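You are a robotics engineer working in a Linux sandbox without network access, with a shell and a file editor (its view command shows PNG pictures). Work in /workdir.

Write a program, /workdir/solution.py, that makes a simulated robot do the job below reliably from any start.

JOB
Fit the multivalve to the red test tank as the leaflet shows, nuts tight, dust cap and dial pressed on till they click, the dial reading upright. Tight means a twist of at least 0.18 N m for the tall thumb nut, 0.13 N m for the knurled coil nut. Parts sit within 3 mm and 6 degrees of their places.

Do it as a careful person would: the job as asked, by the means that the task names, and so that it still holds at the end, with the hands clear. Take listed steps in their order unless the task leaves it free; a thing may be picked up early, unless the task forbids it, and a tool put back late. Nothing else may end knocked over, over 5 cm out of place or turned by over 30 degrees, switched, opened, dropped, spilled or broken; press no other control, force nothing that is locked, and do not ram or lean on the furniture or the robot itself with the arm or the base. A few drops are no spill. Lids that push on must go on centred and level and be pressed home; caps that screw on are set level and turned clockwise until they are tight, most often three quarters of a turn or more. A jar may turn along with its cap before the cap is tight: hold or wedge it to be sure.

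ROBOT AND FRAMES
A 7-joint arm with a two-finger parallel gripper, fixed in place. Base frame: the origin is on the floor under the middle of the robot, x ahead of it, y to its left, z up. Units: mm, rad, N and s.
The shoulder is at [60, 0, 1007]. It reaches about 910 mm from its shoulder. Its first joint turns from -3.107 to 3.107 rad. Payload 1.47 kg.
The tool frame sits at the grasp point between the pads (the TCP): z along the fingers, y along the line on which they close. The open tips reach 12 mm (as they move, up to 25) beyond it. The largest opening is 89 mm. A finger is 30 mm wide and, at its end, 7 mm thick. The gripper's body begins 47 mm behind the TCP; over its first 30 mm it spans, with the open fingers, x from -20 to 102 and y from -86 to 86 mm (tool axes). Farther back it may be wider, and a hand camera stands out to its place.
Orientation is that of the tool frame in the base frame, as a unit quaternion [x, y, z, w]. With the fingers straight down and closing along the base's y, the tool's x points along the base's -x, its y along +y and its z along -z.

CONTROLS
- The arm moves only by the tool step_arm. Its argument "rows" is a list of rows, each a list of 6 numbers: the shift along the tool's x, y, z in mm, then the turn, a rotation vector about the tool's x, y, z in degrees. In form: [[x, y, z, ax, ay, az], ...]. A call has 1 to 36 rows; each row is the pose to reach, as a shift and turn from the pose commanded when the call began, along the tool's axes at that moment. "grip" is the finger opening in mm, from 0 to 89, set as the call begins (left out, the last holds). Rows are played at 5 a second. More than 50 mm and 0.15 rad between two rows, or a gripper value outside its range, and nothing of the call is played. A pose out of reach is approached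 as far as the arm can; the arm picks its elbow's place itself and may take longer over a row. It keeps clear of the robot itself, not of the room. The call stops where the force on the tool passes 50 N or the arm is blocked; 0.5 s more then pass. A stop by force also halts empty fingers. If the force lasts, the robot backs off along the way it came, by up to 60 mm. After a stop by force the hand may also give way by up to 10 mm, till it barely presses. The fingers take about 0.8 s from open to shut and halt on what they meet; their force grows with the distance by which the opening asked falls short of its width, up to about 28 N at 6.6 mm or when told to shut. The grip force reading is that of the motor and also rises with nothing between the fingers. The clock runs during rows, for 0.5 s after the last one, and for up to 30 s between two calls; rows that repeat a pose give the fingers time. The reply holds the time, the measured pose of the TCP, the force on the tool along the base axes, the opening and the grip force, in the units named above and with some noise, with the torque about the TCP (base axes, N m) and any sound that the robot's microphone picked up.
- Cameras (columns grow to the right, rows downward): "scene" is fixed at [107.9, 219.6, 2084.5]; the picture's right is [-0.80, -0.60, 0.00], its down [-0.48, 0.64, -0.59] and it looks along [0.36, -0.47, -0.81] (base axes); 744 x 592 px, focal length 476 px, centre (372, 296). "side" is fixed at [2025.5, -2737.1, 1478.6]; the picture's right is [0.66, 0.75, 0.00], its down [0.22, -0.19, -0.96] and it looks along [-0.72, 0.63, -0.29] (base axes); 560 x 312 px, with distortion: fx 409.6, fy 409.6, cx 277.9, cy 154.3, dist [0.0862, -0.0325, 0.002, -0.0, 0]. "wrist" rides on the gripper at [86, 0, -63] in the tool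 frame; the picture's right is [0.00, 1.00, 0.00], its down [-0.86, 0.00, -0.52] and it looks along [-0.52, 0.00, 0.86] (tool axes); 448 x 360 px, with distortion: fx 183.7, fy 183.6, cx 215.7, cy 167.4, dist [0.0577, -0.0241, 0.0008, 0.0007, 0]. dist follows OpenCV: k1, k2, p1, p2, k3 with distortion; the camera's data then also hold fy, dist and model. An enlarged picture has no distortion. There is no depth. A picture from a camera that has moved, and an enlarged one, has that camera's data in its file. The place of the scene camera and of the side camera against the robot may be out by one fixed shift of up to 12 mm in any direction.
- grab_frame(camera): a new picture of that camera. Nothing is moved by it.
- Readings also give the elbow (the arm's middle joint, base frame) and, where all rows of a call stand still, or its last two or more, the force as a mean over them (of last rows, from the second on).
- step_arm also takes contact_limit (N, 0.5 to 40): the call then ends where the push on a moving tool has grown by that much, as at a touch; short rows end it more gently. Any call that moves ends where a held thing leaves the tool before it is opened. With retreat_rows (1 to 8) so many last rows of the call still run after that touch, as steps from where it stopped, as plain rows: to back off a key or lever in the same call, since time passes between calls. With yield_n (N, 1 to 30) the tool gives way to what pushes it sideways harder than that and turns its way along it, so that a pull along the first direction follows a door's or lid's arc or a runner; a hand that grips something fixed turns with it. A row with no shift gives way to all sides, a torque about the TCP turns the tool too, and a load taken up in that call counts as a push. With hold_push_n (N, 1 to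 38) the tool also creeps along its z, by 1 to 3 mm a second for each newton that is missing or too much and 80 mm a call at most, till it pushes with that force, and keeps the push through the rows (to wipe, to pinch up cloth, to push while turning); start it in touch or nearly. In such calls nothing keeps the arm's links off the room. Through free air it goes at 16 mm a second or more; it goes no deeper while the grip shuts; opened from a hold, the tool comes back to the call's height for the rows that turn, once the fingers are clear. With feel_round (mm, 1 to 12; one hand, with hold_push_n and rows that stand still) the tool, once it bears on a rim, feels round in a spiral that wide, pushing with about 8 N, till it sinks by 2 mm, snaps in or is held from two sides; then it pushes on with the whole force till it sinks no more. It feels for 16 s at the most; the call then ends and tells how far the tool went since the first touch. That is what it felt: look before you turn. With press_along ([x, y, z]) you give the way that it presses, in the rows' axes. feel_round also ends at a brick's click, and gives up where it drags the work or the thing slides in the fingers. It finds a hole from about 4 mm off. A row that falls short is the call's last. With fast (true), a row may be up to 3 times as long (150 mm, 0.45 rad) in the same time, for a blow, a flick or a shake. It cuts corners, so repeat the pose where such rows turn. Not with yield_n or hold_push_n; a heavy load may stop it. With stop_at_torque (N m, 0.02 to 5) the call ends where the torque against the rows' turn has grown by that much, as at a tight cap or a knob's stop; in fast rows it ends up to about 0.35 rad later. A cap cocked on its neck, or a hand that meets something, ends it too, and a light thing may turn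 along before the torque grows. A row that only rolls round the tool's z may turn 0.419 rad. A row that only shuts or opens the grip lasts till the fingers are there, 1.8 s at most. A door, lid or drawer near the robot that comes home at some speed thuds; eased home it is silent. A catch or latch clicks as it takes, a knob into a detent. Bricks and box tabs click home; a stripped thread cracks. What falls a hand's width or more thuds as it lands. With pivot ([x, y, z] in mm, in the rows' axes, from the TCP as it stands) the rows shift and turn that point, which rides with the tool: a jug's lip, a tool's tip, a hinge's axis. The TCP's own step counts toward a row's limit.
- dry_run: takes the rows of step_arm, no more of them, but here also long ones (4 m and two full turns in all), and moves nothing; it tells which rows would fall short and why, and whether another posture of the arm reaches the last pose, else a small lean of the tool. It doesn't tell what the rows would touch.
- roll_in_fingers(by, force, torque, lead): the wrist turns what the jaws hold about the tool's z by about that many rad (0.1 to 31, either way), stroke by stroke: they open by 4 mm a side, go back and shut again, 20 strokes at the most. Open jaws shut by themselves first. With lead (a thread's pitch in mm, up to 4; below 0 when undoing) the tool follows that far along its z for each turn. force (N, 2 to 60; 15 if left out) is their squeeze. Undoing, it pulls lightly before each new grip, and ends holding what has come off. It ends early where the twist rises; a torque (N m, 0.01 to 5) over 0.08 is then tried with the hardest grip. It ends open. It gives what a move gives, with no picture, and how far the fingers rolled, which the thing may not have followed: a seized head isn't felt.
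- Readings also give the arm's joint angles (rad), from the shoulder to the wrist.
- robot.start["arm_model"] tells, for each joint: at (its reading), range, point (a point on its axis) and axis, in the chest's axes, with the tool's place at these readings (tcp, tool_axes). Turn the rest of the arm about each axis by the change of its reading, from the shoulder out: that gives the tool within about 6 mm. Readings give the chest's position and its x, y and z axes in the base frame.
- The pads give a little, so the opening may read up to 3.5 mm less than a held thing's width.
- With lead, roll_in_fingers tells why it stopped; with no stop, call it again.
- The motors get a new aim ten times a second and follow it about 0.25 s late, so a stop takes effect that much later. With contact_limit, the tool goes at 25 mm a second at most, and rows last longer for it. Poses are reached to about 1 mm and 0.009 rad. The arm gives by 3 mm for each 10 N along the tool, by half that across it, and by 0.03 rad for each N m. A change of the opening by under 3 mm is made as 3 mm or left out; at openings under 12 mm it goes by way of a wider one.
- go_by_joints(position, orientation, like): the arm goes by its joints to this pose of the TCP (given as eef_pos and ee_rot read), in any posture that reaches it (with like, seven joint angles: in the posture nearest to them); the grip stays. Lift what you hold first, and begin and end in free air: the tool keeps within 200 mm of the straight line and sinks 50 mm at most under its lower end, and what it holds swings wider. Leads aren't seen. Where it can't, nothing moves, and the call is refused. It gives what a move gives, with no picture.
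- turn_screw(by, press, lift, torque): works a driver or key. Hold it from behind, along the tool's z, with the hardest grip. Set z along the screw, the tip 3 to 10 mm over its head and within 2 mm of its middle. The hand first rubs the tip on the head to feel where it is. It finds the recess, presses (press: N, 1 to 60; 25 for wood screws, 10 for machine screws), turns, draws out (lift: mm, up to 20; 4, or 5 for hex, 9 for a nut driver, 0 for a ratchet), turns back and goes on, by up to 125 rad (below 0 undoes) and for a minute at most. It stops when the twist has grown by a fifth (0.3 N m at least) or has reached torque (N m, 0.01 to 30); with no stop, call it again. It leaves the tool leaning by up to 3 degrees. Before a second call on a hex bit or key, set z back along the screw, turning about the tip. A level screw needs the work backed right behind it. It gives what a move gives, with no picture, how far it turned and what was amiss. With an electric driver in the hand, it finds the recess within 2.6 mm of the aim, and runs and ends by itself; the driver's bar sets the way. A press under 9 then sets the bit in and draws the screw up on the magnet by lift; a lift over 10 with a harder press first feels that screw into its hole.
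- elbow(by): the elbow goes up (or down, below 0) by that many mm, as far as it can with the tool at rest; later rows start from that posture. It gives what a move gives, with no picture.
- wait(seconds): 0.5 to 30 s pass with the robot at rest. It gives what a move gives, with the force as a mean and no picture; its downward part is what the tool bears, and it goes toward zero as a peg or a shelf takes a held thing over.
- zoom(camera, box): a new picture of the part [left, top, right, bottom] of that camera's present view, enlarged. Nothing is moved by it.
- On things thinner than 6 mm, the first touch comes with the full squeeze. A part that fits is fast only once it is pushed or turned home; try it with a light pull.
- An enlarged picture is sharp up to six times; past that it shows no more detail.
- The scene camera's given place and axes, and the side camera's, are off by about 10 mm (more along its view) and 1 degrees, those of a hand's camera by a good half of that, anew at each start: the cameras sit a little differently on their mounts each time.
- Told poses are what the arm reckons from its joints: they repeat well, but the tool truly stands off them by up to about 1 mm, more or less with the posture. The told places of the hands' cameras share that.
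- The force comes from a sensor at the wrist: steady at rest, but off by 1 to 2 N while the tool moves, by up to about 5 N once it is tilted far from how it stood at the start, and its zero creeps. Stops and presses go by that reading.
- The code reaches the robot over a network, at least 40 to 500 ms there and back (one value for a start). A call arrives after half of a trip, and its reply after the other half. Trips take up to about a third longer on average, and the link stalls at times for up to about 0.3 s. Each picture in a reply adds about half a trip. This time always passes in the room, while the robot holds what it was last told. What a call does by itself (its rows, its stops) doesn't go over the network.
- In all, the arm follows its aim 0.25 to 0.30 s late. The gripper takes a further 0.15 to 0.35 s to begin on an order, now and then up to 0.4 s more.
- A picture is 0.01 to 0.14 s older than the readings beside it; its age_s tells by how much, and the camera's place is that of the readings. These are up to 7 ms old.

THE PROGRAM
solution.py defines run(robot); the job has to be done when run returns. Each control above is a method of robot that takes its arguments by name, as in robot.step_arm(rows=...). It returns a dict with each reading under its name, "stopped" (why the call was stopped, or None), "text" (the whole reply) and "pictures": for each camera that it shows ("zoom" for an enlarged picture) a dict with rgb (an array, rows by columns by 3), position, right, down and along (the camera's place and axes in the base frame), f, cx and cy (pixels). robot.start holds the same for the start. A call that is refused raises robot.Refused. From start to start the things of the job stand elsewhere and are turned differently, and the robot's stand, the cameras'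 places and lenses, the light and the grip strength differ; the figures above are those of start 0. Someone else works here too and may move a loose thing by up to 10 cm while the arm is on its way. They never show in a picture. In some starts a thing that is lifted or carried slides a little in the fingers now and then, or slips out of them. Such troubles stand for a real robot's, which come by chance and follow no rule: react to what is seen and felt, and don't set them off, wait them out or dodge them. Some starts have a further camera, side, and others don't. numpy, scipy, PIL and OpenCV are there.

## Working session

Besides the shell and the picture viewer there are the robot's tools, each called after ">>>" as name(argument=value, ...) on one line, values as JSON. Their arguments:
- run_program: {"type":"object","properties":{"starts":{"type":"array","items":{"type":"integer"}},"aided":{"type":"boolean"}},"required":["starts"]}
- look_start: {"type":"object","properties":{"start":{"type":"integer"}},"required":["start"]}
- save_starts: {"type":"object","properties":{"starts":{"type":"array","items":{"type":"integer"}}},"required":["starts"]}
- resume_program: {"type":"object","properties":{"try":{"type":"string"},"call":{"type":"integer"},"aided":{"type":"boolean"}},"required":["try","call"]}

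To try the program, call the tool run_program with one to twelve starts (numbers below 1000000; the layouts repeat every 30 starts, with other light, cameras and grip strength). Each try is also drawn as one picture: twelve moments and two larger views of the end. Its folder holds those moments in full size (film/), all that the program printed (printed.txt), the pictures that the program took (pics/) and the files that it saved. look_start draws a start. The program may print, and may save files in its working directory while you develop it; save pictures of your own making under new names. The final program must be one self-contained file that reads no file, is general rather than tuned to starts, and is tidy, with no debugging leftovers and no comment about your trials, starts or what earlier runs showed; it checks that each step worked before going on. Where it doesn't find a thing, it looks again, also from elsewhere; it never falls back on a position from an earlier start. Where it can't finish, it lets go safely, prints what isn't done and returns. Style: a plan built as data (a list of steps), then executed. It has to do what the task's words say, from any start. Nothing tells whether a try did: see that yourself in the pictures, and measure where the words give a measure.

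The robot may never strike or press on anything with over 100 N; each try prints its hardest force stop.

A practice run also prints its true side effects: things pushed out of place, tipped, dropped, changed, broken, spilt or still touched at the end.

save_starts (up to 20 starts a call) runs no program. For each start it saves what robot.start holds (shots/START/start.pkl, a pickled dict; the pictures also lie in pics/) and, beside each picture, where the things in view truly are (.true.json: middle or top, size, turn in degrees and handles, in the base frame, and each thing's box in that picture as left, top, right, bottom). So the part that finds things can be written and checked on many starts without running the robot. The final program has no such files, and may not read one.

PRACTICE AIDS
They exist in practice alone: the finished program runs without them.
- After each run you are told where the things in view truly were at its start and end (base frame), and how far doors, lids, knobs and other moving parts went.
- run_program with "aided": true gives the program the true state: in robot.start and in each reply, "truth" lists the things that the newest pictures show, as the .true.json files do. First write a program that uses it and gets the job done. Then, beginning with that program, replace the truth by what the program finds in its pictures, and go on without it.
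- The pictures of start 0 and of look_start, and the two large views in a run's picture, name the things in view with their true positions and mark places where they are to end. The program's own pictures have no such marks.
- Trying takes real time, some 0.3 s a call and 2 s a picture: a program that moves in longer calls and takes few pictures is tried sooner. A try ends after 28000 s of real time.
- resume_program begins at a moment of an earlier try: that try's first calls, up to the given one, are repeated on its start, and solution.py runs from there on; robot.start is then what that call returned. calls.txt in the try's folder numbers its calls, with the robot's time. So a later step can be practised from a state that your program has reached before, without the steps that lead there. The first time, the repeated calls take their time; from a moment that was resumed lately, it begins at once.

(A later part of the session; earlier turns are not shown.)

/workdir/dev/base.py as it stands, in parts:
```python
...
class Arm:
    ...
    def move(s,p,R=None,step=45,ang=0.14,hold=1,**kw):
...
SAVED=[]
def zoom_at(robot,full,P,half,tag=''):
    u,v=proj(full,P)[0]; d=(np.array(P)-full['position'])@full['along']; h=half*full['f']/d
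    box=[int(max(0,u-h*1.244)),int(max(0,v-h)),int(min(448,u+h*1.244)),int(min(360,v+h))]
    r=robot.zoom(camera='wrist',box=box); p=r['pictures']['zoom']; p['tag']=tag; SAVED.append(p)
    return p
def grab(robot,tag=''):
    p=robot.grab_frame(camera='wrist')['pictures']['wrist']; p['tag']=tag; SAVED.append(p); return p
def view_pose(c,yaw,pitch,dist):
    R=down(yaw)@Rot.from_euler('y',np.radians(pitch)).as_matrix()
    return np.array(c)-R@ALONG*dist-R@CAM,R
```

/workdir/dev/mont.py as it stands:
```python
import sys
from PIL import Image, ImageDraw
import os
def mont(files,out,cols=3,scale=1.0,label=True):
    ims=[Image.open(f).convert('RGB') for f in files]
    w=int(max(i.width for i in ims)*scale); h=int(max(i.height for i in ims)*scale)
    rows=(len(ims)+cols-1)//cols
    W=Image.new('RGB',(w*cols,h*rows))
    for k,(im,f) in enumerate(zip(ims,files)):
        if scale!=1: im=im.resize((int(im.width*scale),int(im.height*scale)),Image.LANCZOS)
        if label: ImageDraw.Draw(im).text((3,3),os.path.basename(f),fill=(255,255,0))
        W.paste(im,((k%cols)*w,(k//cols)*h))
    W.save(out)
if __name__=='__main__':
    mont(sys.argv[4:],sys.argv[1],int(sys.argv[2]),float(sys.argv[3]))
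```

View /workdir/pics/a.png

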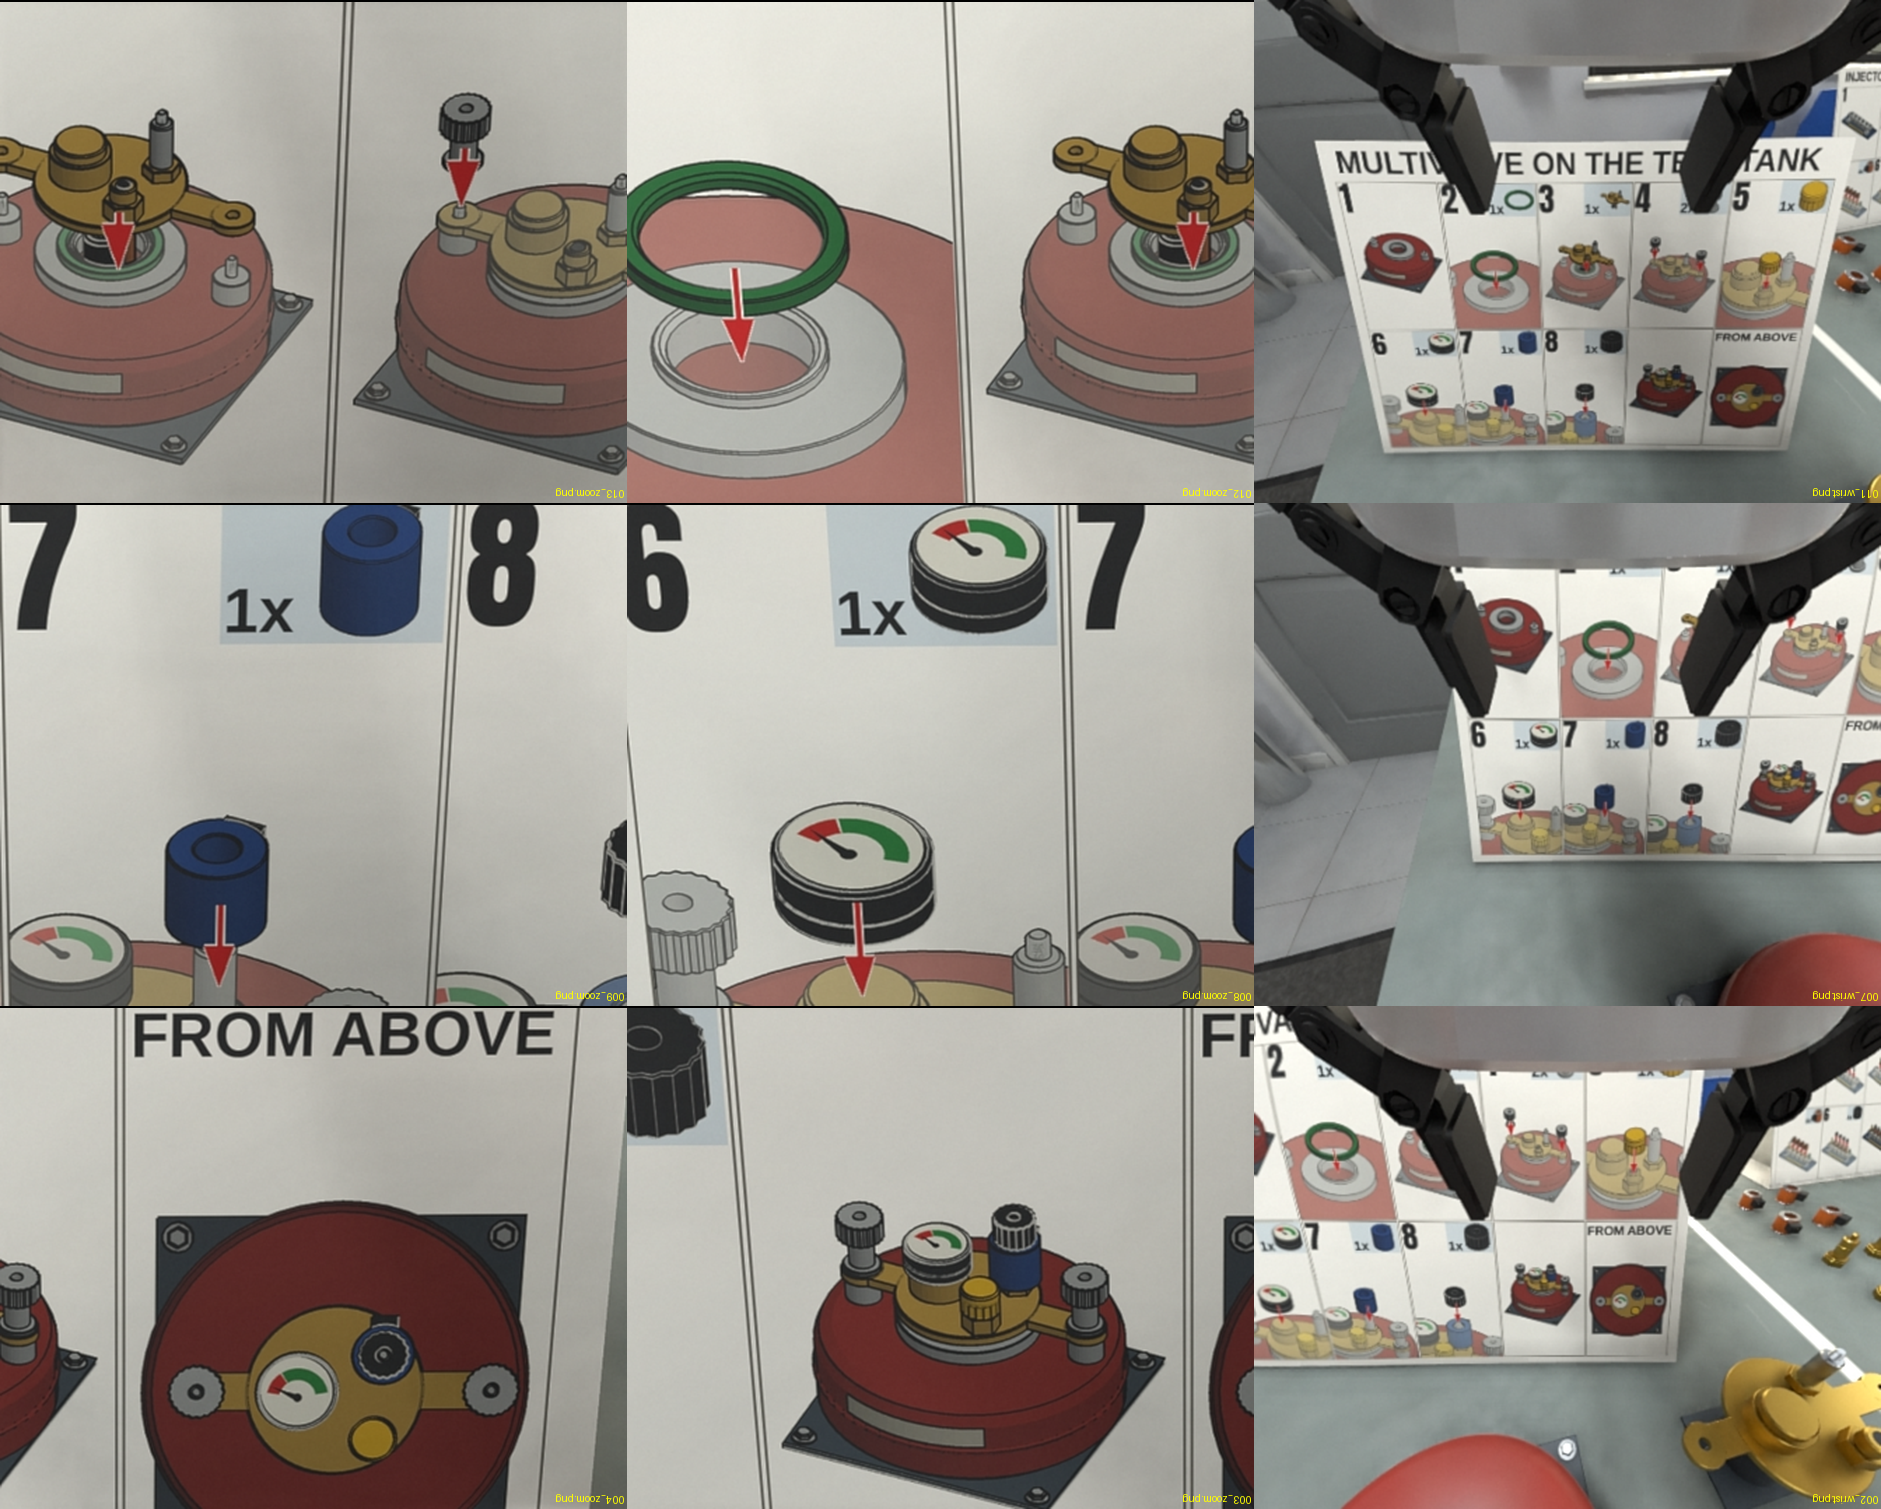

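```bash
cd /workdir; cat dev/base.py > solution.py; cat >> solution.py <<'EOF'
def run(robot):
    a=Arm(robot)
    T={}
    for o in robot.start['truth']: T.setdefault(o['name'],[]).append(o)
    ex=np.array([np.cos(np.radians(-45)),np.sin(np.radians(-45)),0]); ey=np.cross([0,0,1],ex)
    V=np.array(T['multivalve'][0]['centre'])
    tank=V-ex*210+ey*0; tank[2]=810
    def look(q,yaw,pitch,dist,half,tag):
        p,R=view_pose(q,np.radians(yaw),pitch,dist)
        if abs(p[2]-a.p[2])>1 or True:
            pm=(p+a.p)/2; pm[2]=max(p[2],a.p[2],900)
        r=a.move(p,R,hold=2); print(tag,p.round(),r['eef_pos'],r['stopped'],r['joint angles'])
        f=grab(robot,tag)
        for h in half: zoom_at(robot,f,q,h,tag)
    for yaw,pitch in [(180,0),(225,0),(135,0),(90,15),(60,25),(180,30),(225,-25)]:
        look(tank,yaw,pitch,230,[100,50],'tank')
    V[2]=815
    for yaw,pitch in [(180,0),(135,0),(90,15),(180,30),(225,0),(225,-30),(180,-35)]:
        look(V,yaw,pitch,230,[70,40],'valve')
    q=np.array(T['seal ring'][0]['centre'])
    for yaw,pitch in [(180,0),(135,0),(225,0),(180,30),(225,-25)]:
        look(q,yaw,pitch,200,[40],'ring')
    a.move(a.p+[0,0,60])
    for n in ['knurled coil nut','tall thumb nut','valve coil','level dial','dust cap']:
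        q=np.array(T[n][0]['centre'])
        for yaw,pitch in [(180,30),(180,0),(240,0),(240,-25)]:
            look(q,yaw,pitch,190,[30],n)
    pickle.dump(SAVED,open('saved.pkl','wb'))
EOF
```

```text
(no output)
```

>>> run_program(starts=[12], aided=true)

```text
start 12: the program crashed; ended at 99 s after 93 calls; force stops 1, the hardest at 63 N; side effects: none; picture: runs/006_start12/film.png
truly, at the start (base frame, mm): seal ring middle [605.0, -81.0, 753.0], turned -45.0 degrees; multivalve middle [767.0, -17.0, 799.0], turned -45.0 degrees; valve coil middle [389.0, 86.0, 754.0], turned -93.0 degrees; tall thumb nut middle [433.0, 37.0, 753.0], turned 177.0 degrees; tall thumb nut middle [369.0, 247.0, 753.0], turned -162.0 degrees; dust cap middle [512.0, 203.0, 748.0], turned -15.0 degrees; level dial middle [391.0, 177.0, 748.0], turned -161.0 degrees; knurled coil nut middle [479.0, 7.0, 747.0], turned -60.0 degrees; multivalve leaflet middle [777.0, 283.0, 873.0], turned -59.0 degrees
truly, at the end (base frame, mm): seal ring middle [605.0, -81.0, 753.0], turned -45.0 degrees; multivalve middle [767.0, -17.0, 799.0], turned -45.0 degrees; valve coil middle [389.0, 86.0, 754.0], turned -93.0 degrees; tall thumb nut middle [433.0, 37.0, 753.0], turned 177.0 degrees; tall thumb nut middle [369.0, 247.0, 753.0], turned -162.0 degrees; dust cap middle [512.0, 203.0, 748.0], turned -15.0 degrees; level dial middle [391.0, 177.0, 748.0], turned -161.0 degrees; knurled coil nut middle [479.0, 7.0, 747.0], turned -60.0 degrees; multivalve leaflet middle [777.0, 283.0, 873.0], turned -59.0 degrees
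lve [699. -85. 914.] [576.6, -8.4, 913.0] None [1.752, -0.923, -1.433, 2.295, -1.602, 1.21, -1.759]
valve [663. -17. 905.] [622.1, 51.0, 896.2] None [2.527, -0.855, -1.848, 1.81, -1.482, 1.655, -0.976]
ring [587. -81. 861.] [532.9, 86.8, 846.5] None [2.147, -1.052, -1.6, 2.039, -1.189, 1.436, -1.016]
ring [592. -68. 861.] [546.1, 87.4, 846.1] None [2.187, -0.97, -1.674, 1.997, -1.126, 1.361, -0.278]
ring [592. -94. 861.] [523.6, 76.9, 847.8] None [2.094, -1.127, -1.539, 2.079, -1.243, 1.501, -1.78]
ring [644. -81. 855.] [556.5, 35.2, 847.8] None [2.0, -1.295, -1.604, 1.798, -0.901, 1.454, -1.398]
ring [ 561. -125.  843.] [481.6, 89.6, 828.2] None [1.955, -0.979, -1.501, 2.51, -1.644, 1.316, -1.4]
knurled coil nut [518.   7. 839.] [571.1, 171.3, 820.0] stopped in row 11: the force on the tool passed its limit at 63 N (the readings are from after the stop); the commanded pose is now the measured one [2.337, -1.318, -1.682, 1.71, -0.956, 1.353, -1.25]
knurled coil nut [466.   7. 846.] [546.6, 216.1, 819.8] None [2.595, -1.045, -1.787, 1.824, -1.182, 1.401, -0.892]
knurled coil nut [473.  -4. 846.] [540.2, 205.7, 821.6] None [2.536, -1.117, -1.707, 1.859, -1.246, 1.47, -1.922]
knurled coil nut [452. -39. 832.] [499.8, 204.2, 805.6] None [2.368, -0.986, -1.682, 2.323, -1.684, 1.262, -1.524]
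tall thumb nut [472.  37. 845.] [575.6, 224.7, 818.3] None [2.473, -1.33, -1.695, 1.639, -0.97, 1.333, -1.171]
tall thumb nut [420.  37. 852.] [551.9, 271.0, 816.9] None [2.784, -1.086, -1.834, 1.672, -1.176, 1.438, -0.86]
tall thumb nut [427.  26. 852.] [544.8, 260.6, 818.5] None [2.716, -1.147, -1.747, 1.724, -1.246, 1.492, -1.88]
Traceback (most recent call last):
  File "solution.py", line 66, in run
    look(q,yaw,pitch,190,[30],n)
    ~~~~^^^^^^^^^^^^^^^^^^^^^^^^
  File "solution.py", line 53, in look
    for h in half: zoom_at(robot,f,q,h,tag)
                   ~~~~~~~^^^^^^^^^^^^^^^^^
  File "solution.py", line 33, in zoom_at
    r=robot.zoom(camera='wrist',box=box); p=r['pictures']['zoom']; p['tag']=tag; SAVED.append(p)
Refused: -10 is not a number from 0 to 448
```

```bash
cd /workdir; d=runs/006_start12; python3 dev/mont.py pics/a.png 4 1 $(ls $d/pics/*.png | grep -v 000_ | head -20);  python3 dev/mont.py pics/b.png 4 1 $(ls $d/pics/*.png | grep -v 000_ | tail -n +22 | head -20)
```

```text
(no output)
```

View /workdir/pics/a.png

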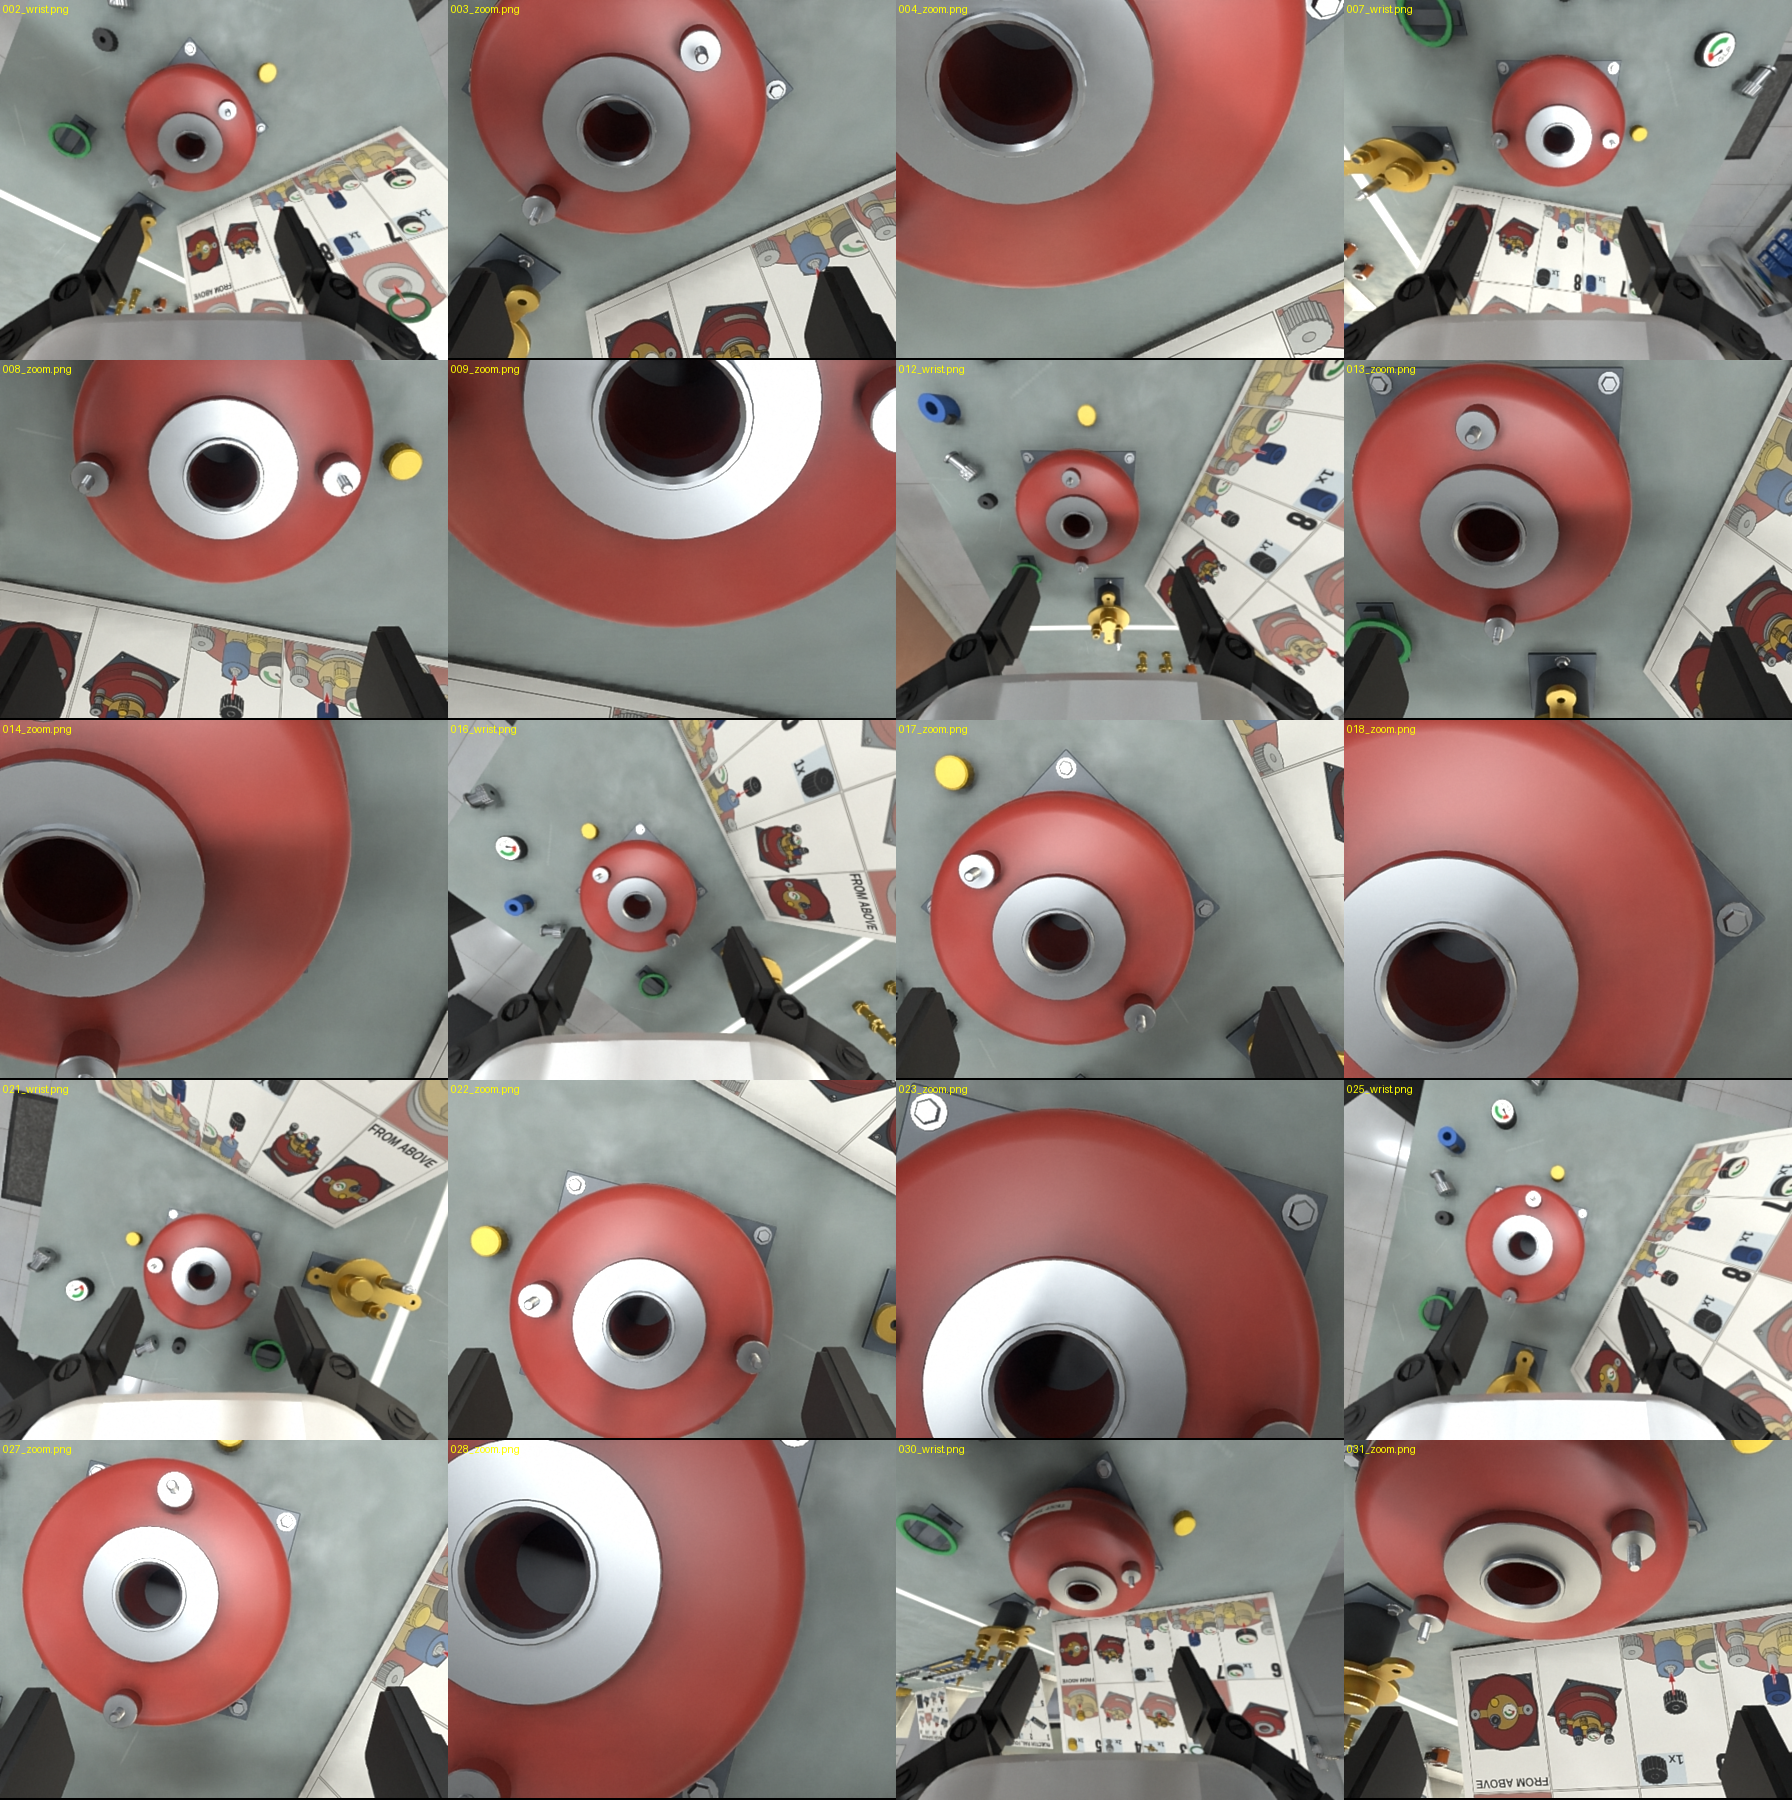

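```bash
cd /workdir; cat > dev/lib.py <<'EOF'
import json,glob,os,pickle,numpy as np,cv2
from PIL import Image
from scipy.spatial.transform import Rotation as Rot
def load(f):
    f=f.replace('.png','').replace('.json','')
    d=json.load(open(f+'.json'))
    for k in ('position','right','down','along'): d[k]=np.array(d[k])
    d['rgb']=np.array(Image.open(f+'.png').convert('RGB')); d['name']=os.path.basename(f)
    return d
def ray(p,u,v):
    x=(u-p['cx'])/p['f']; y=(v-p['cy'])/p.get('fy',p['f'])
    if 'dist' in p:
        x,y=cv2.undistortPoints(np.array([[[x,y]]],float),np.eye(3),np.array(p['dist'],float))[0,0]
    d=p['along']+x*p['right']+y*p['down']; return d/np.linalg.norm(d)
def tri(obs):
    A=np.zeros((3,3)); b=np.zeros(3)
    for p,u,v in obs:
        d=ray(p,u,v); M=np.eye(3)-np.outer(d,d); A+=M; b+=M@p['position']
    X=np.linalg.solve(A,b)
    return X,[round(float(np.linalg.norm(np.cross(X-p['position'],ray(p,u,v)))),1) for p,u,v in obs]
EOF
python3 - <<'EOF'
import sys; sys.path.insert(0,'dev')
from lib import *
L=lambda n:load(f'runs/006_start12/pics/{n:03d}_zoom')
print(tri([(L(3),617-448,130),(L(8),223,476-360),(L(13),1489-1344,535-360),(L(17),1058-896,941-720),(L(22),639-448,1326-1080),(L(27),150,1595-1440),(L(31),1522-1344,1580-1440)]))
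print(tri([(L(3),700-448,50),(L(8),342,479-360),(L(13),1476-1344,430-360),(L(17),976-896,871-720),(L(22),535-448,1300-1080),(L(27),174,1489-1440),(L(31),1634-1344,1545-1440)]))
print(tri([(L(3),538-448,208),(L(8),90,480-360),(L(13),1498-1344,630-360),(L(17),1140-896,1020-720),(L(22),753-448,1359-1080),(L(27),120,1712-1440),(L(31),1427-1344,1620-1440)]))
EOF
cat runs/006_start12/calls.txt | head -30
```

```text
(array([585.77104183, 104.72461856, 813.11054783]), [2.0, 5.3, 1.5, 4.3, 5.0, 1.2, 2.7])
(array([544.97500604, 145.95204478, 816.95854416]), [2.8, 5.0, 1.8, 3.9, 5.0, 1.8, 2.3])
(array([631.7213007 ,  58.19732254, 816.56803778]), [1.9, 5.1, 1.3, 2.6, 4.5, 1.1, 1.8])
1 1.9 s step_arm
2 2.2 s grab_frame
3 2.6 s zoom
4 3.0 s zoom
5 5.6 s step_arm
6 5.9 s grab_frame
7 6.4 s zoom
8 6.9 s zoom
9 10.7 s step_arm
10 10.9 s grab_frame
11 11.4 s zoom
12 11.8 s zoom
13 14.4 s step_arm
14 14.7 s grab_frame
15 15.1 s zoom
16 15.5 s zoom
17 17.7 s step_arm
18 18.0 s grab_frame
19 18.4 s zoom
20 18.8 s zoom
21 22.6 s step_arm
22 22.9 s grab_frame
23 23.3 s zoom
24 23.8 s zoom
25 27.1 s step_arm
26 27.4 s grab_frame
27 27.9 s zoom
28 28.3 s zoom
29 31.0 s step_arm
30 31.3 s grab_frame
```

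```bash
cd /workdir; cat > dev/base.py <<'EOF'
import numpy as np, pickle, cv2
from scipy.spatial.transform import Rotation as Rot
UP=np.array([0,0,1.]); SH=np.array([60,0,1007.])
def unit(v): return v/np.linalg.norm(v)
def rotv(v): return Rot.from_rotvec(v).as_matrix()
def down(yaw):
    x=np.array([np.cos(yaw),np.sin(yaw),0]); z=np.array([0,0,-1.]); return np.c_[x,np.cross(z,x),z]
def split(p,R):
    """lean (rotation vector) and heading relative to the radial direction"""
    z=R[:,2]; ax=np.cross(-UP,z); s=np.linalg.norm(ax)
    lean=ax/s*np.arctan2(s,-z[2]) if s>1e-9 else np.zeros(3)
    x=rotv(-lean)@R[:,0]
    az=np.arctan2(p[1]-SH[1],p[0]-SH[0])
    return lean,az,(np.arctan2(x[1],x[0])-az+np.pi)%(2*np.pi)-np.pi
def stretch(p,R):
    z=R[:,2]; d=p-247*z-SH; u=unit(d-z*(d@z)); return np.linalg.norm(d-76*u)
class Arm:
    def __init__(s,robot):
        s.r=robot; s.take(robot.start)
    def take(s,r):
        s.last=r; s.p=np.array(r['eef_pos']); s.R=Rot.from_quat(r['ee_rot']).as_matrix(); return r
    def rows(s,poses,**kw):
        rows=[[float(v) for v in (*(s.R.T@(p-s.p)),*np.degrees(Rot.from_matrix(s.R.T@R).as_rotvec()))] for p,R in poses]
        return s.take(s.r.step_arm(rows=rows,**kw))
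    def move(s,p,R=None,step=45,ang=0.13,hold=1,fine=True,**kw):
        R=s.R if R is None else R; p=np.array(p,float)
        for attempt in range(6):
            l0,a0,h0=split(s.p,s.R); l1,a1,h1=split(p,R)
            y0,y1=a0+h0,a1+h1
            if attempt==0 and s.last['joint angles'][6]*h0>0 and abs(h0)>2.3: y0-=np.sign(h0)*2*np.pi
            if attempt>0 and abs(y1-y0)>6: y0+=np.sign(y1-y0)*2*np.pi
            n=int(max(1,np.ceil(np.linalg.norm(p-s.p)/step),np.ceil((np.linalg.norm(l1-l0)+abs(y1-y0))/ang)))
            ts=np.arange(1,n+1)/n
            ts=ts[ts*(np.linalg.norm(l1-l0)+abs(y1-y0))<3.0][:34]
            poses=[(s.p+(p-s.p)*t,rotv(l0+(l1-l0)*t)@down(y0+(y1-y0)*t)) for t in ts]
            r=s.rows(poses+[poses[-1]]*hold,**kw)
            if r['stopped'] or 'short' in r['text']: print('!!',r['text'])
            if r['stopped']: return r
            e=np.linalg.norm(s.p-p); ea=np.linalg.norm(Rot.from_matrix(s.R.T@R).as_rotvec())
            if (e<0.4 and ea<0.004) or (not fine and e<4 and ea<0.03) or 'contact_limit' in kw: break
            if attempt>=2 and ts[-1]==1: print('left',e,ea); break
        return s.last
    def grip(s,w,n=1):
        return s.take(s.r.step_arm(rows=[[0]*6]*n,grip=float(w)))
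CAM=np.array([86,0,-63.]); ALONG=np.array([-0.5187,0,0.8549])
def proj(pic,P):
    P=np.atleast_2d(P)-pic['position']
    x=P@pic['right']/(P@pic['along']); y=P@pic['down']/(P@pic['along'])
    if 'dist' in pic:
        k1,k2,p1,p2,k3=pic['dist']; r2=x*x+y*y; g=1+k1*r2+k2*r2*r2+k3*r2**3
        x,y=x*g+2*p1*x*y+p2*(r2+2*x*x), y*g+p1*(r2+2*y*y)+2*p2*x*y
    return np.c_[x*pic['f']+pic['cx'],y*pic.get('fy',pic['f'])+pic['cy']]
SAVED=[]
def wristcam(a):
    w=dict(a.r.start['pictures']['wrist']); w['position']=a.p+a.R@CAM
    w['right']=a.R[:,1]; w['along']=a.R@ALONG; w['down']=np.cross(w['along'],w['right']); return w
def zoom_at(a,P,half,tag='',cam='wrist'):
    full=wristcam(a) if cam=='wrist' else a.r.start['pictures'][cam]
    H,W=full['rgb'].shape[:2]
    u,v=proj(full,P)[0]; d=(np.array(P)-full['position'])@full['along']; h=half*full['f']/d
    box=[int(max(0,u-h*1.244)),int(max(0,v-h)),int(min(W,u+h*1.244)),int(min(H,v+h))]
    r=a.r.zoom(camera=cam,box=box); p=r['pictures']['zoom']; p['tag']=tag; p['tool']=(a.p,a.R); p['opening']=a.last['opening']; p['truth']=r.get('truth'); SAVED.append(p)
    return p
def grab(a,tag=''):
    r=a.r.grab_frame(camera='wrist'); p=r['pictures']['wrist']; p['tag']=tag; p['tool']=(a.p,a.R); p['opening']=a.last['opening']; p['truth']=r.get('truth'); SAVED.append(p); return p
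def view_pose(c,yaw,pitch,dist):
    R=down(yaw)@Rot.from_euler('y',np.radians(pitch)).as_matrix()
    return np.array(c)-R@ALONG*dist-R@CAM,R
def dump(): pickle.dump(SAVED,open('saved.pkl','wb'))
EOF
cat dev/base.py > solution.py; cat >> solution.py <<'EOF'
def run(robot):
    a=Arm(robot)
    sc=robot.start['pictures']['scene']
    P=np.array([560,-20,960.])
    d=P-sc['position']; az=np.arctan2(d[1],d[0])
    r=a.move(P,down(0)); print(r['text'])
    for yaw in (az+0.0,az+np.pi/2):
        # lean so that the tool is square to the scene camera's ray
        el=np.arctan2(-d[2],np.hypot(d[0],d[1]))
        R=rotv(np.array([-np.sin(az),np.cos(az),0])*el)@down(yaw)
        r=a.move(P,R); print(r['text'])
        for w in (89,45,22,0):
            r=a.grip(w); print(w,r['opening'],r['finger_force'],r['time'])
            zoom_at(a,P-R[:,2]*40,100,'g',cam='scene')
            if w==89: zoom_at(a,P-R[:,2]*130,200,'g',cam='scene')
            if yaw==az: grab(a)
    dump()
EOF
```

```text
(no output)
```

>>> run_program(starts=[15], aided=true)

```text
start 15: the program ran to its end; ended at 32 s after 29 calls; force stops 0; side effects: none; picture: runs/007_start15/film.png
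truly, at the start (base frame, mm): seal ring middle [713.0, -193.0, 753.0], turned -48.0 degrees; multivalve middle [873.0, -123.0, 799.0], turned -45.0 degrees; valve coil middle [611.0, 155.0, 754.0], turned -82.0 degrees; tall thumb nut middle [468.0, -12.0, 753.0], turned 169.0 degrees; tall thumb nut middle [542.0, -46.0, 753.0], turned 91.0 degrees; dust cap middle [520.0, 162.0, 748.0], turned -29.0 degrees; level dial middle [529.0, 70.0, 748.0], turned -63.0 degrees; knurled coil nut middle [434.0, 39.0, 747.0], turned -144.0 degrees
truly, at the end (base frame, mm): seal ring middle [713.0, -193.0, 753.0], turned -48.0 degrees; multivalve middle [873.0, -123.0, 799.0], turned -45.0 degrees; valve coil middle [611.0, 155.0, 754.0], turned -82.0 degrees; tall thumb nut middle [468.0, -12.0, 753.0], turned 169.0 degrees; tall thumb nut middle [542.0, -46.0, 753.0], turned 91.0 degrees; dust cap middle [520.0, 162.0, 748.0], turned -29.0 degrees; level dial middle [529.0, 70.0, 748.0], turned -63.0 degrees; knurled coil nut middle [434.0, 39.0, 747.0], turned -144.0 degrees; multivalve leaflet middle [852.0, 192.0, 873.0], turned -60.0 degrees
left 0.8999999999999496 0.006324534238612181
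time: 7.9
eef_pos: [560.8, -20.1, 959.6]
ee_rot: [1.0, 0.003, 0.0, -0.001]
contact_force: [0.3, 0.2, 0.0]
ft_torque: [-0.03, 0.05, 0.01]
opening: 88.8
finger_force: 0.0
joint angles: [-0.347, 0.117, 0.321, 1.93, -0.038, 1.101, -0.016]
elbow: [144.0, -13.1, 1291.8]
joints allow a turn about the tool's z of: [2.967, -2.967]
chest position: [0.1, -0.0, 1006.8]
chest axes: [[1.0, 0.0, 0.0], [0.0, 1.0, 0.0], [0.0, 0.0, 1.0]]
time: 13.0
eef_pos: [560.3, -20.2, 959.9]
ee_rot: [0.889, -0.406, -0.192, -0.088]
contact_force: [0.7, 0.1, 0.3]
ft_torque: [-0.04, 0.1, 0.05]
opening: 88.8
finger_force: 0.1
joint angles: [-0.394, 0.387, 0.276, 1.566, 0.18, 1.524, 0.7]
elbow: [211.2, -46.9, 1259.0]
joints allow a turn about the tool's z of: [2.443, -4.538]
chest position: [0.1, -0.0, 1006.8]
chest axes: [[1.0, 0.0, 0.0], [0.0, 1.0, 0.0], [0.0, 0.0, 1.0]]
89 88.8 0.2 13.9
45 45.2 0.0 16.4
22 22.0 0.0 18.2
0 0.0 22.3 20.3
time: 24.3
eef_pos: [560.0, -20.3, 959.8]
ee_rot: [0.915, 0.343, -0.076, -0.199]
contact_force: [0.5, 0.2, -0.3]
ft_torque: [-0.03, 0.1, 0.04]
opening: 0.0
finger_force: 21.9
joint angles: [-0.552, 0.415, 0.475, 1.562, 0.108, 1.522, -0.822]
elbow: [209.9, -64.0, 1256.0]
joints allow a turn about the tool's z of: [4.014, -2.967]
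chest position: [0.1, -0.0, 1006.8]
chest axes: [[1.0, 0.0, 0.0], [0.0, 1.0, 0.0], [0.0, 0.0, 1.0]]
89 88.8 0.0 26.2
45 45.2 0.0 28.2
22 22.4 0.0 30.0
0 0.0 20.9 31.8
```

```bash
cd /workdir; d=$(ls -d runs/* | tail -1); cat $d/printed.txt | grep -v chest; python3 dev/mont.py pics/a.png 3 0.9 $(ls $d/pics/*zoom.png | head -9); python3 dev/mont.py pics/b.png 2 2 $(ls $d/pics/*wrist.png | grep -v 000_)
```

```text
left 0.8999999999999496 0.006324534238612181
time: 7.9
eef_pos: [560.8, -20.1, 959.6]
ee_rot: [1.0, 0.003, 0.0, -0.001]
contact_force: [0.3, 0.2, 0.0]
ft_torque: [-0.03, 0.05, 0.01]
opening: 88.8
finger_force: 0.0
joint angles: [-0.347, 0.117, 0.321, 1.93, -0.038, 1.101, -0.016]
elbow: [144.0, -13.1, 1291.8]
joints allow a turn about the tool's z of: [2.967, -2.967]
time: 13.0
eef_pos: [560.3, -20.2, 959.9]
ee_rot: [0.889, -0.406, -0.192, -0.088]
contact_force: [0.7, 0.1, 0.3]
ft_torque: [-0.04, 0.1, 0.05]
opening: 88.8
finger_force: 0.1
joint angles: [-0.394, 0.387, 0.276, 1.566, 0.18, 1.524, 0.7]
elbow: [211.2, -46.9, 1259.0]
joints allow a turn about the tool's z of: [2.443, -4.538]
89 88.8 0.2 13.9
45 45.2 0.0 16.4
22 22.0 0.0 18.2
0 0.0 22.3 20.3
time: 24.3
eef_pos: [560.0, -20.3, 959.8]
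ee_rot: [0.915, 0.343, -0.076, -0.199]
contact_force: [0.5, 0.2, -0.3]
ft_torque: [-0.03, 0.1, 0.04]
opening: 0.0
finger_force: 21.9
joint angles: [-0.552, 0.415, 0.475, 1.562, 0.108, 1.522, -0.822]
elbow: [209.9, -64.0, 1256.0]
joints allow a turn about the tool's z of: [4.014, -2.967]
89 88.8 0.0 26.2
45 45.2 0.0 28.2
22 22.4 0.0 30.0
0 0.0 20.9 31.8
```

View /workdir/pics/a.png

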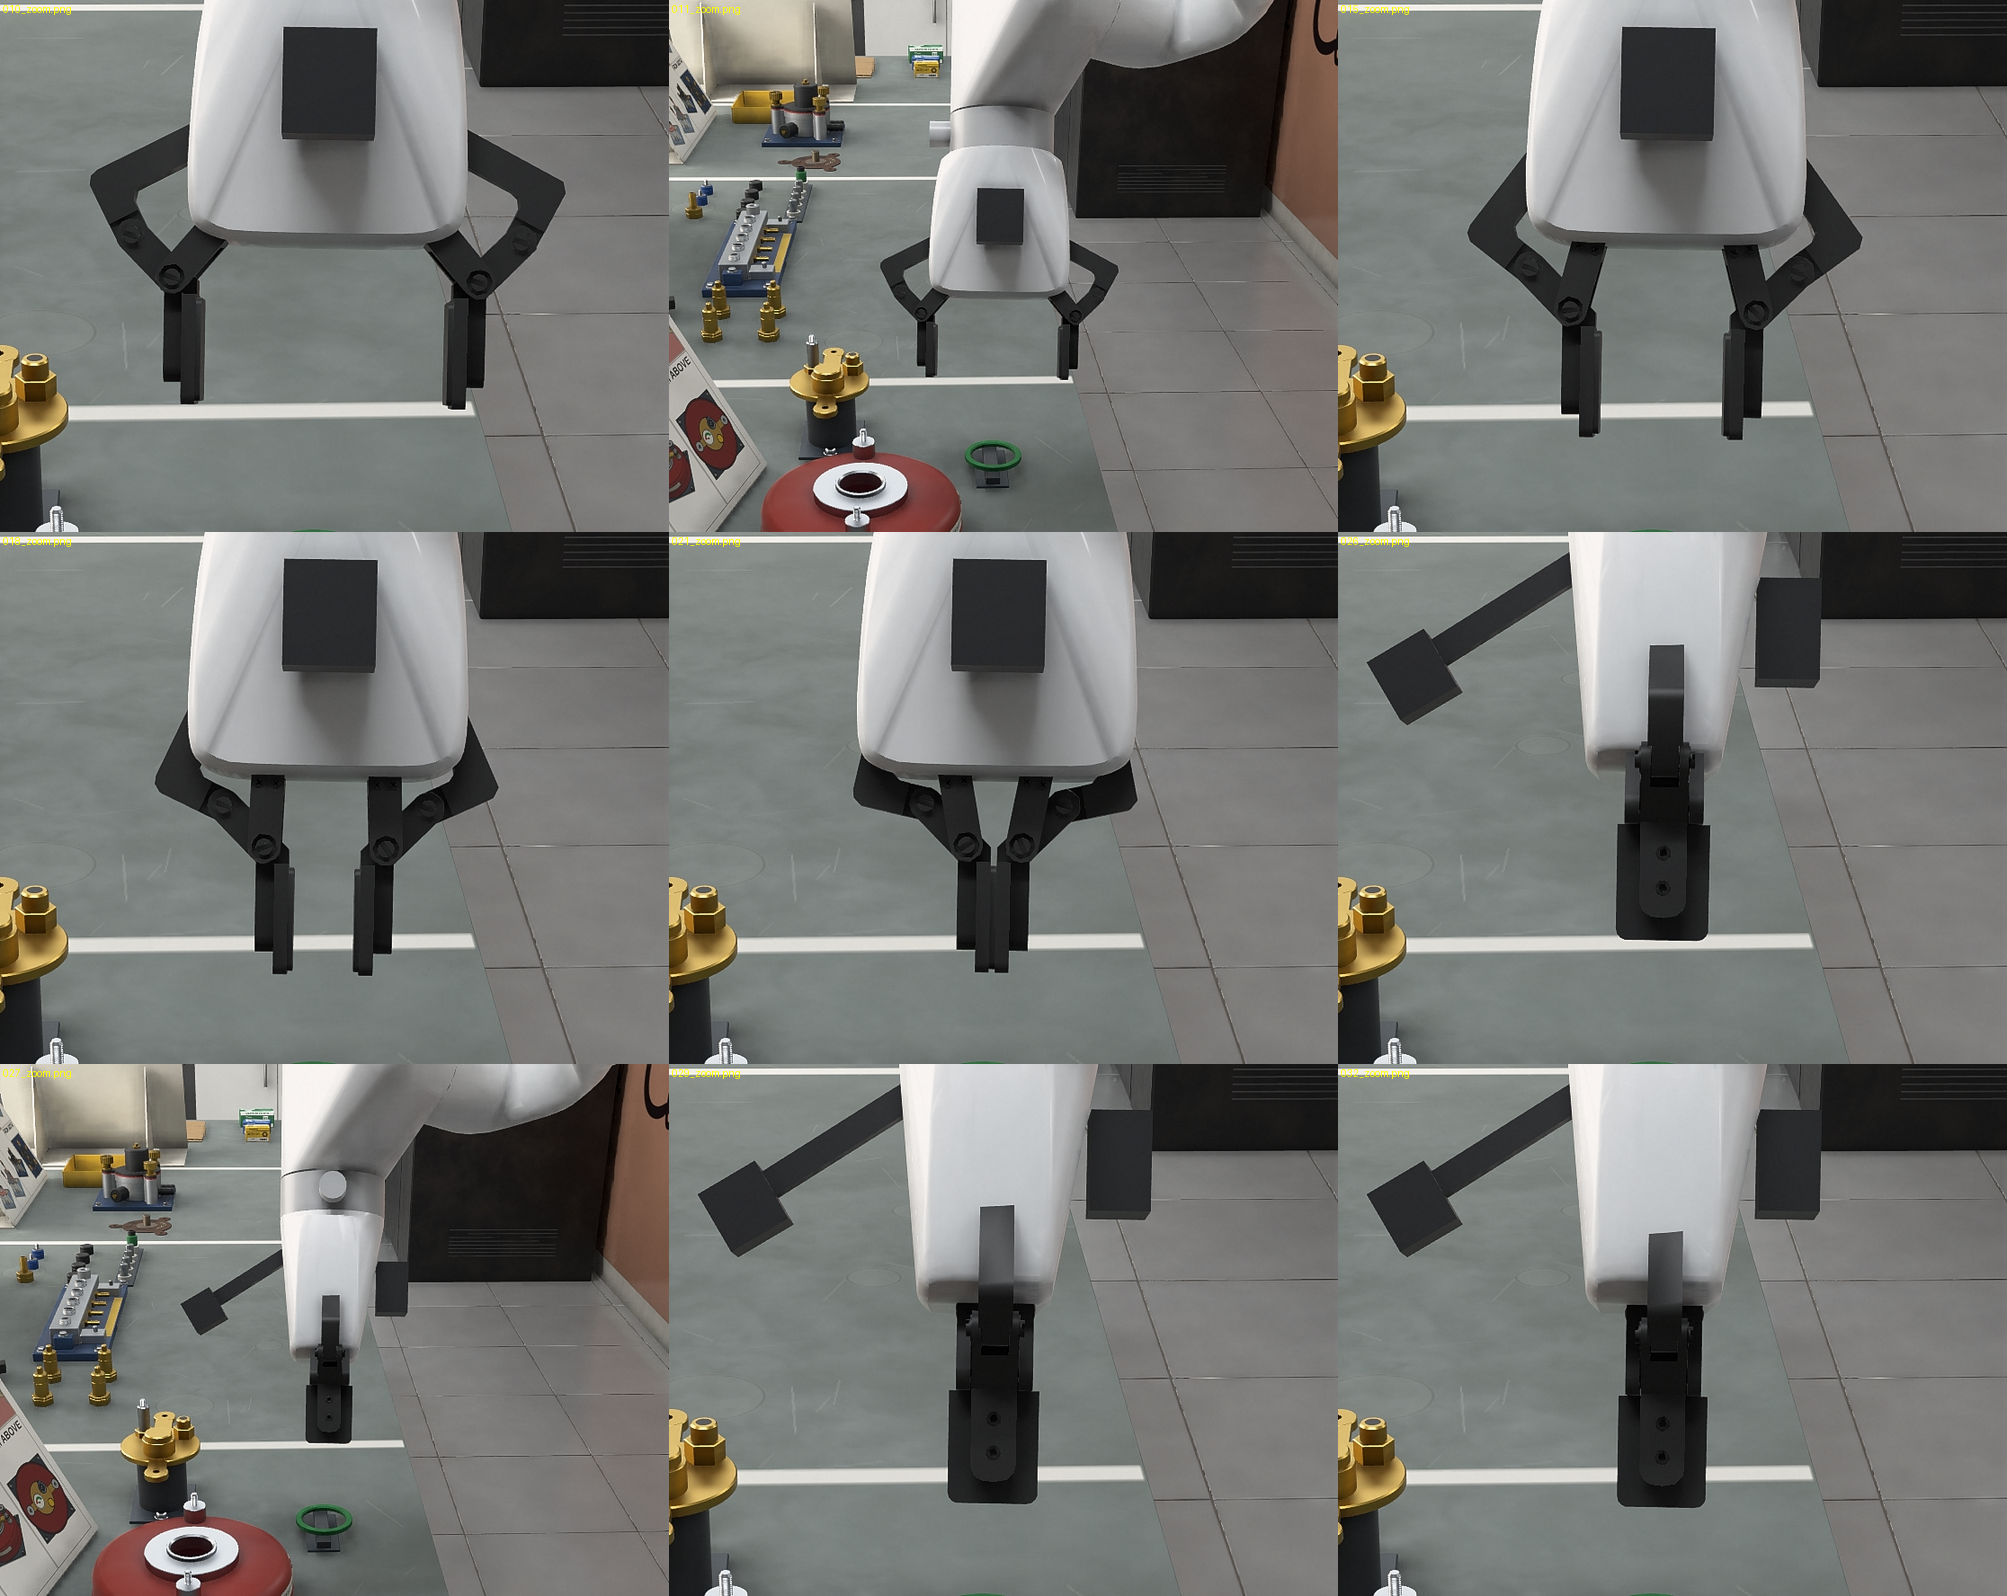

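```bash
cd /workdir; cat dev/base.py > solution.py; cat >> solution.py <<'EOF'
def run(robot):
    a=Arm(robot)
    def st(row,n=1,**kw):
        p,R=a.p,a.R
        a.take(robot.step_arm(rows=[row]*n,**kw))
        print(row,n,'->',(R.T@(a.p-p)).round(2),np.degrees(Rot.from_matrix(R.T@a.R).as_rotvec()).round(2),a.last['contact_force'],a.last['time'])
    for P in ([560,-20,960.],[740,-20,880.]):
        a.move(P,down(0),fine=False); print(a.p,a.last['joint angles'])
        for k in range(3): st([0]*6)
        for ax in range(3):
            for d in (0.3,0.3,0.3,0.3,-0.3,-0.3,-0.3,-0.3,1,-1,5,-5):
                row=[0]*6; row[ax]=d; st(row)
        for ax in (3,4):
            for d in (0.2,0.2,0.2,-0.2,-0.2,-0.2,2,-2):
                row=[0]*6; row[ax]=d; st(row)
EOF
```

```text
(no output)
```

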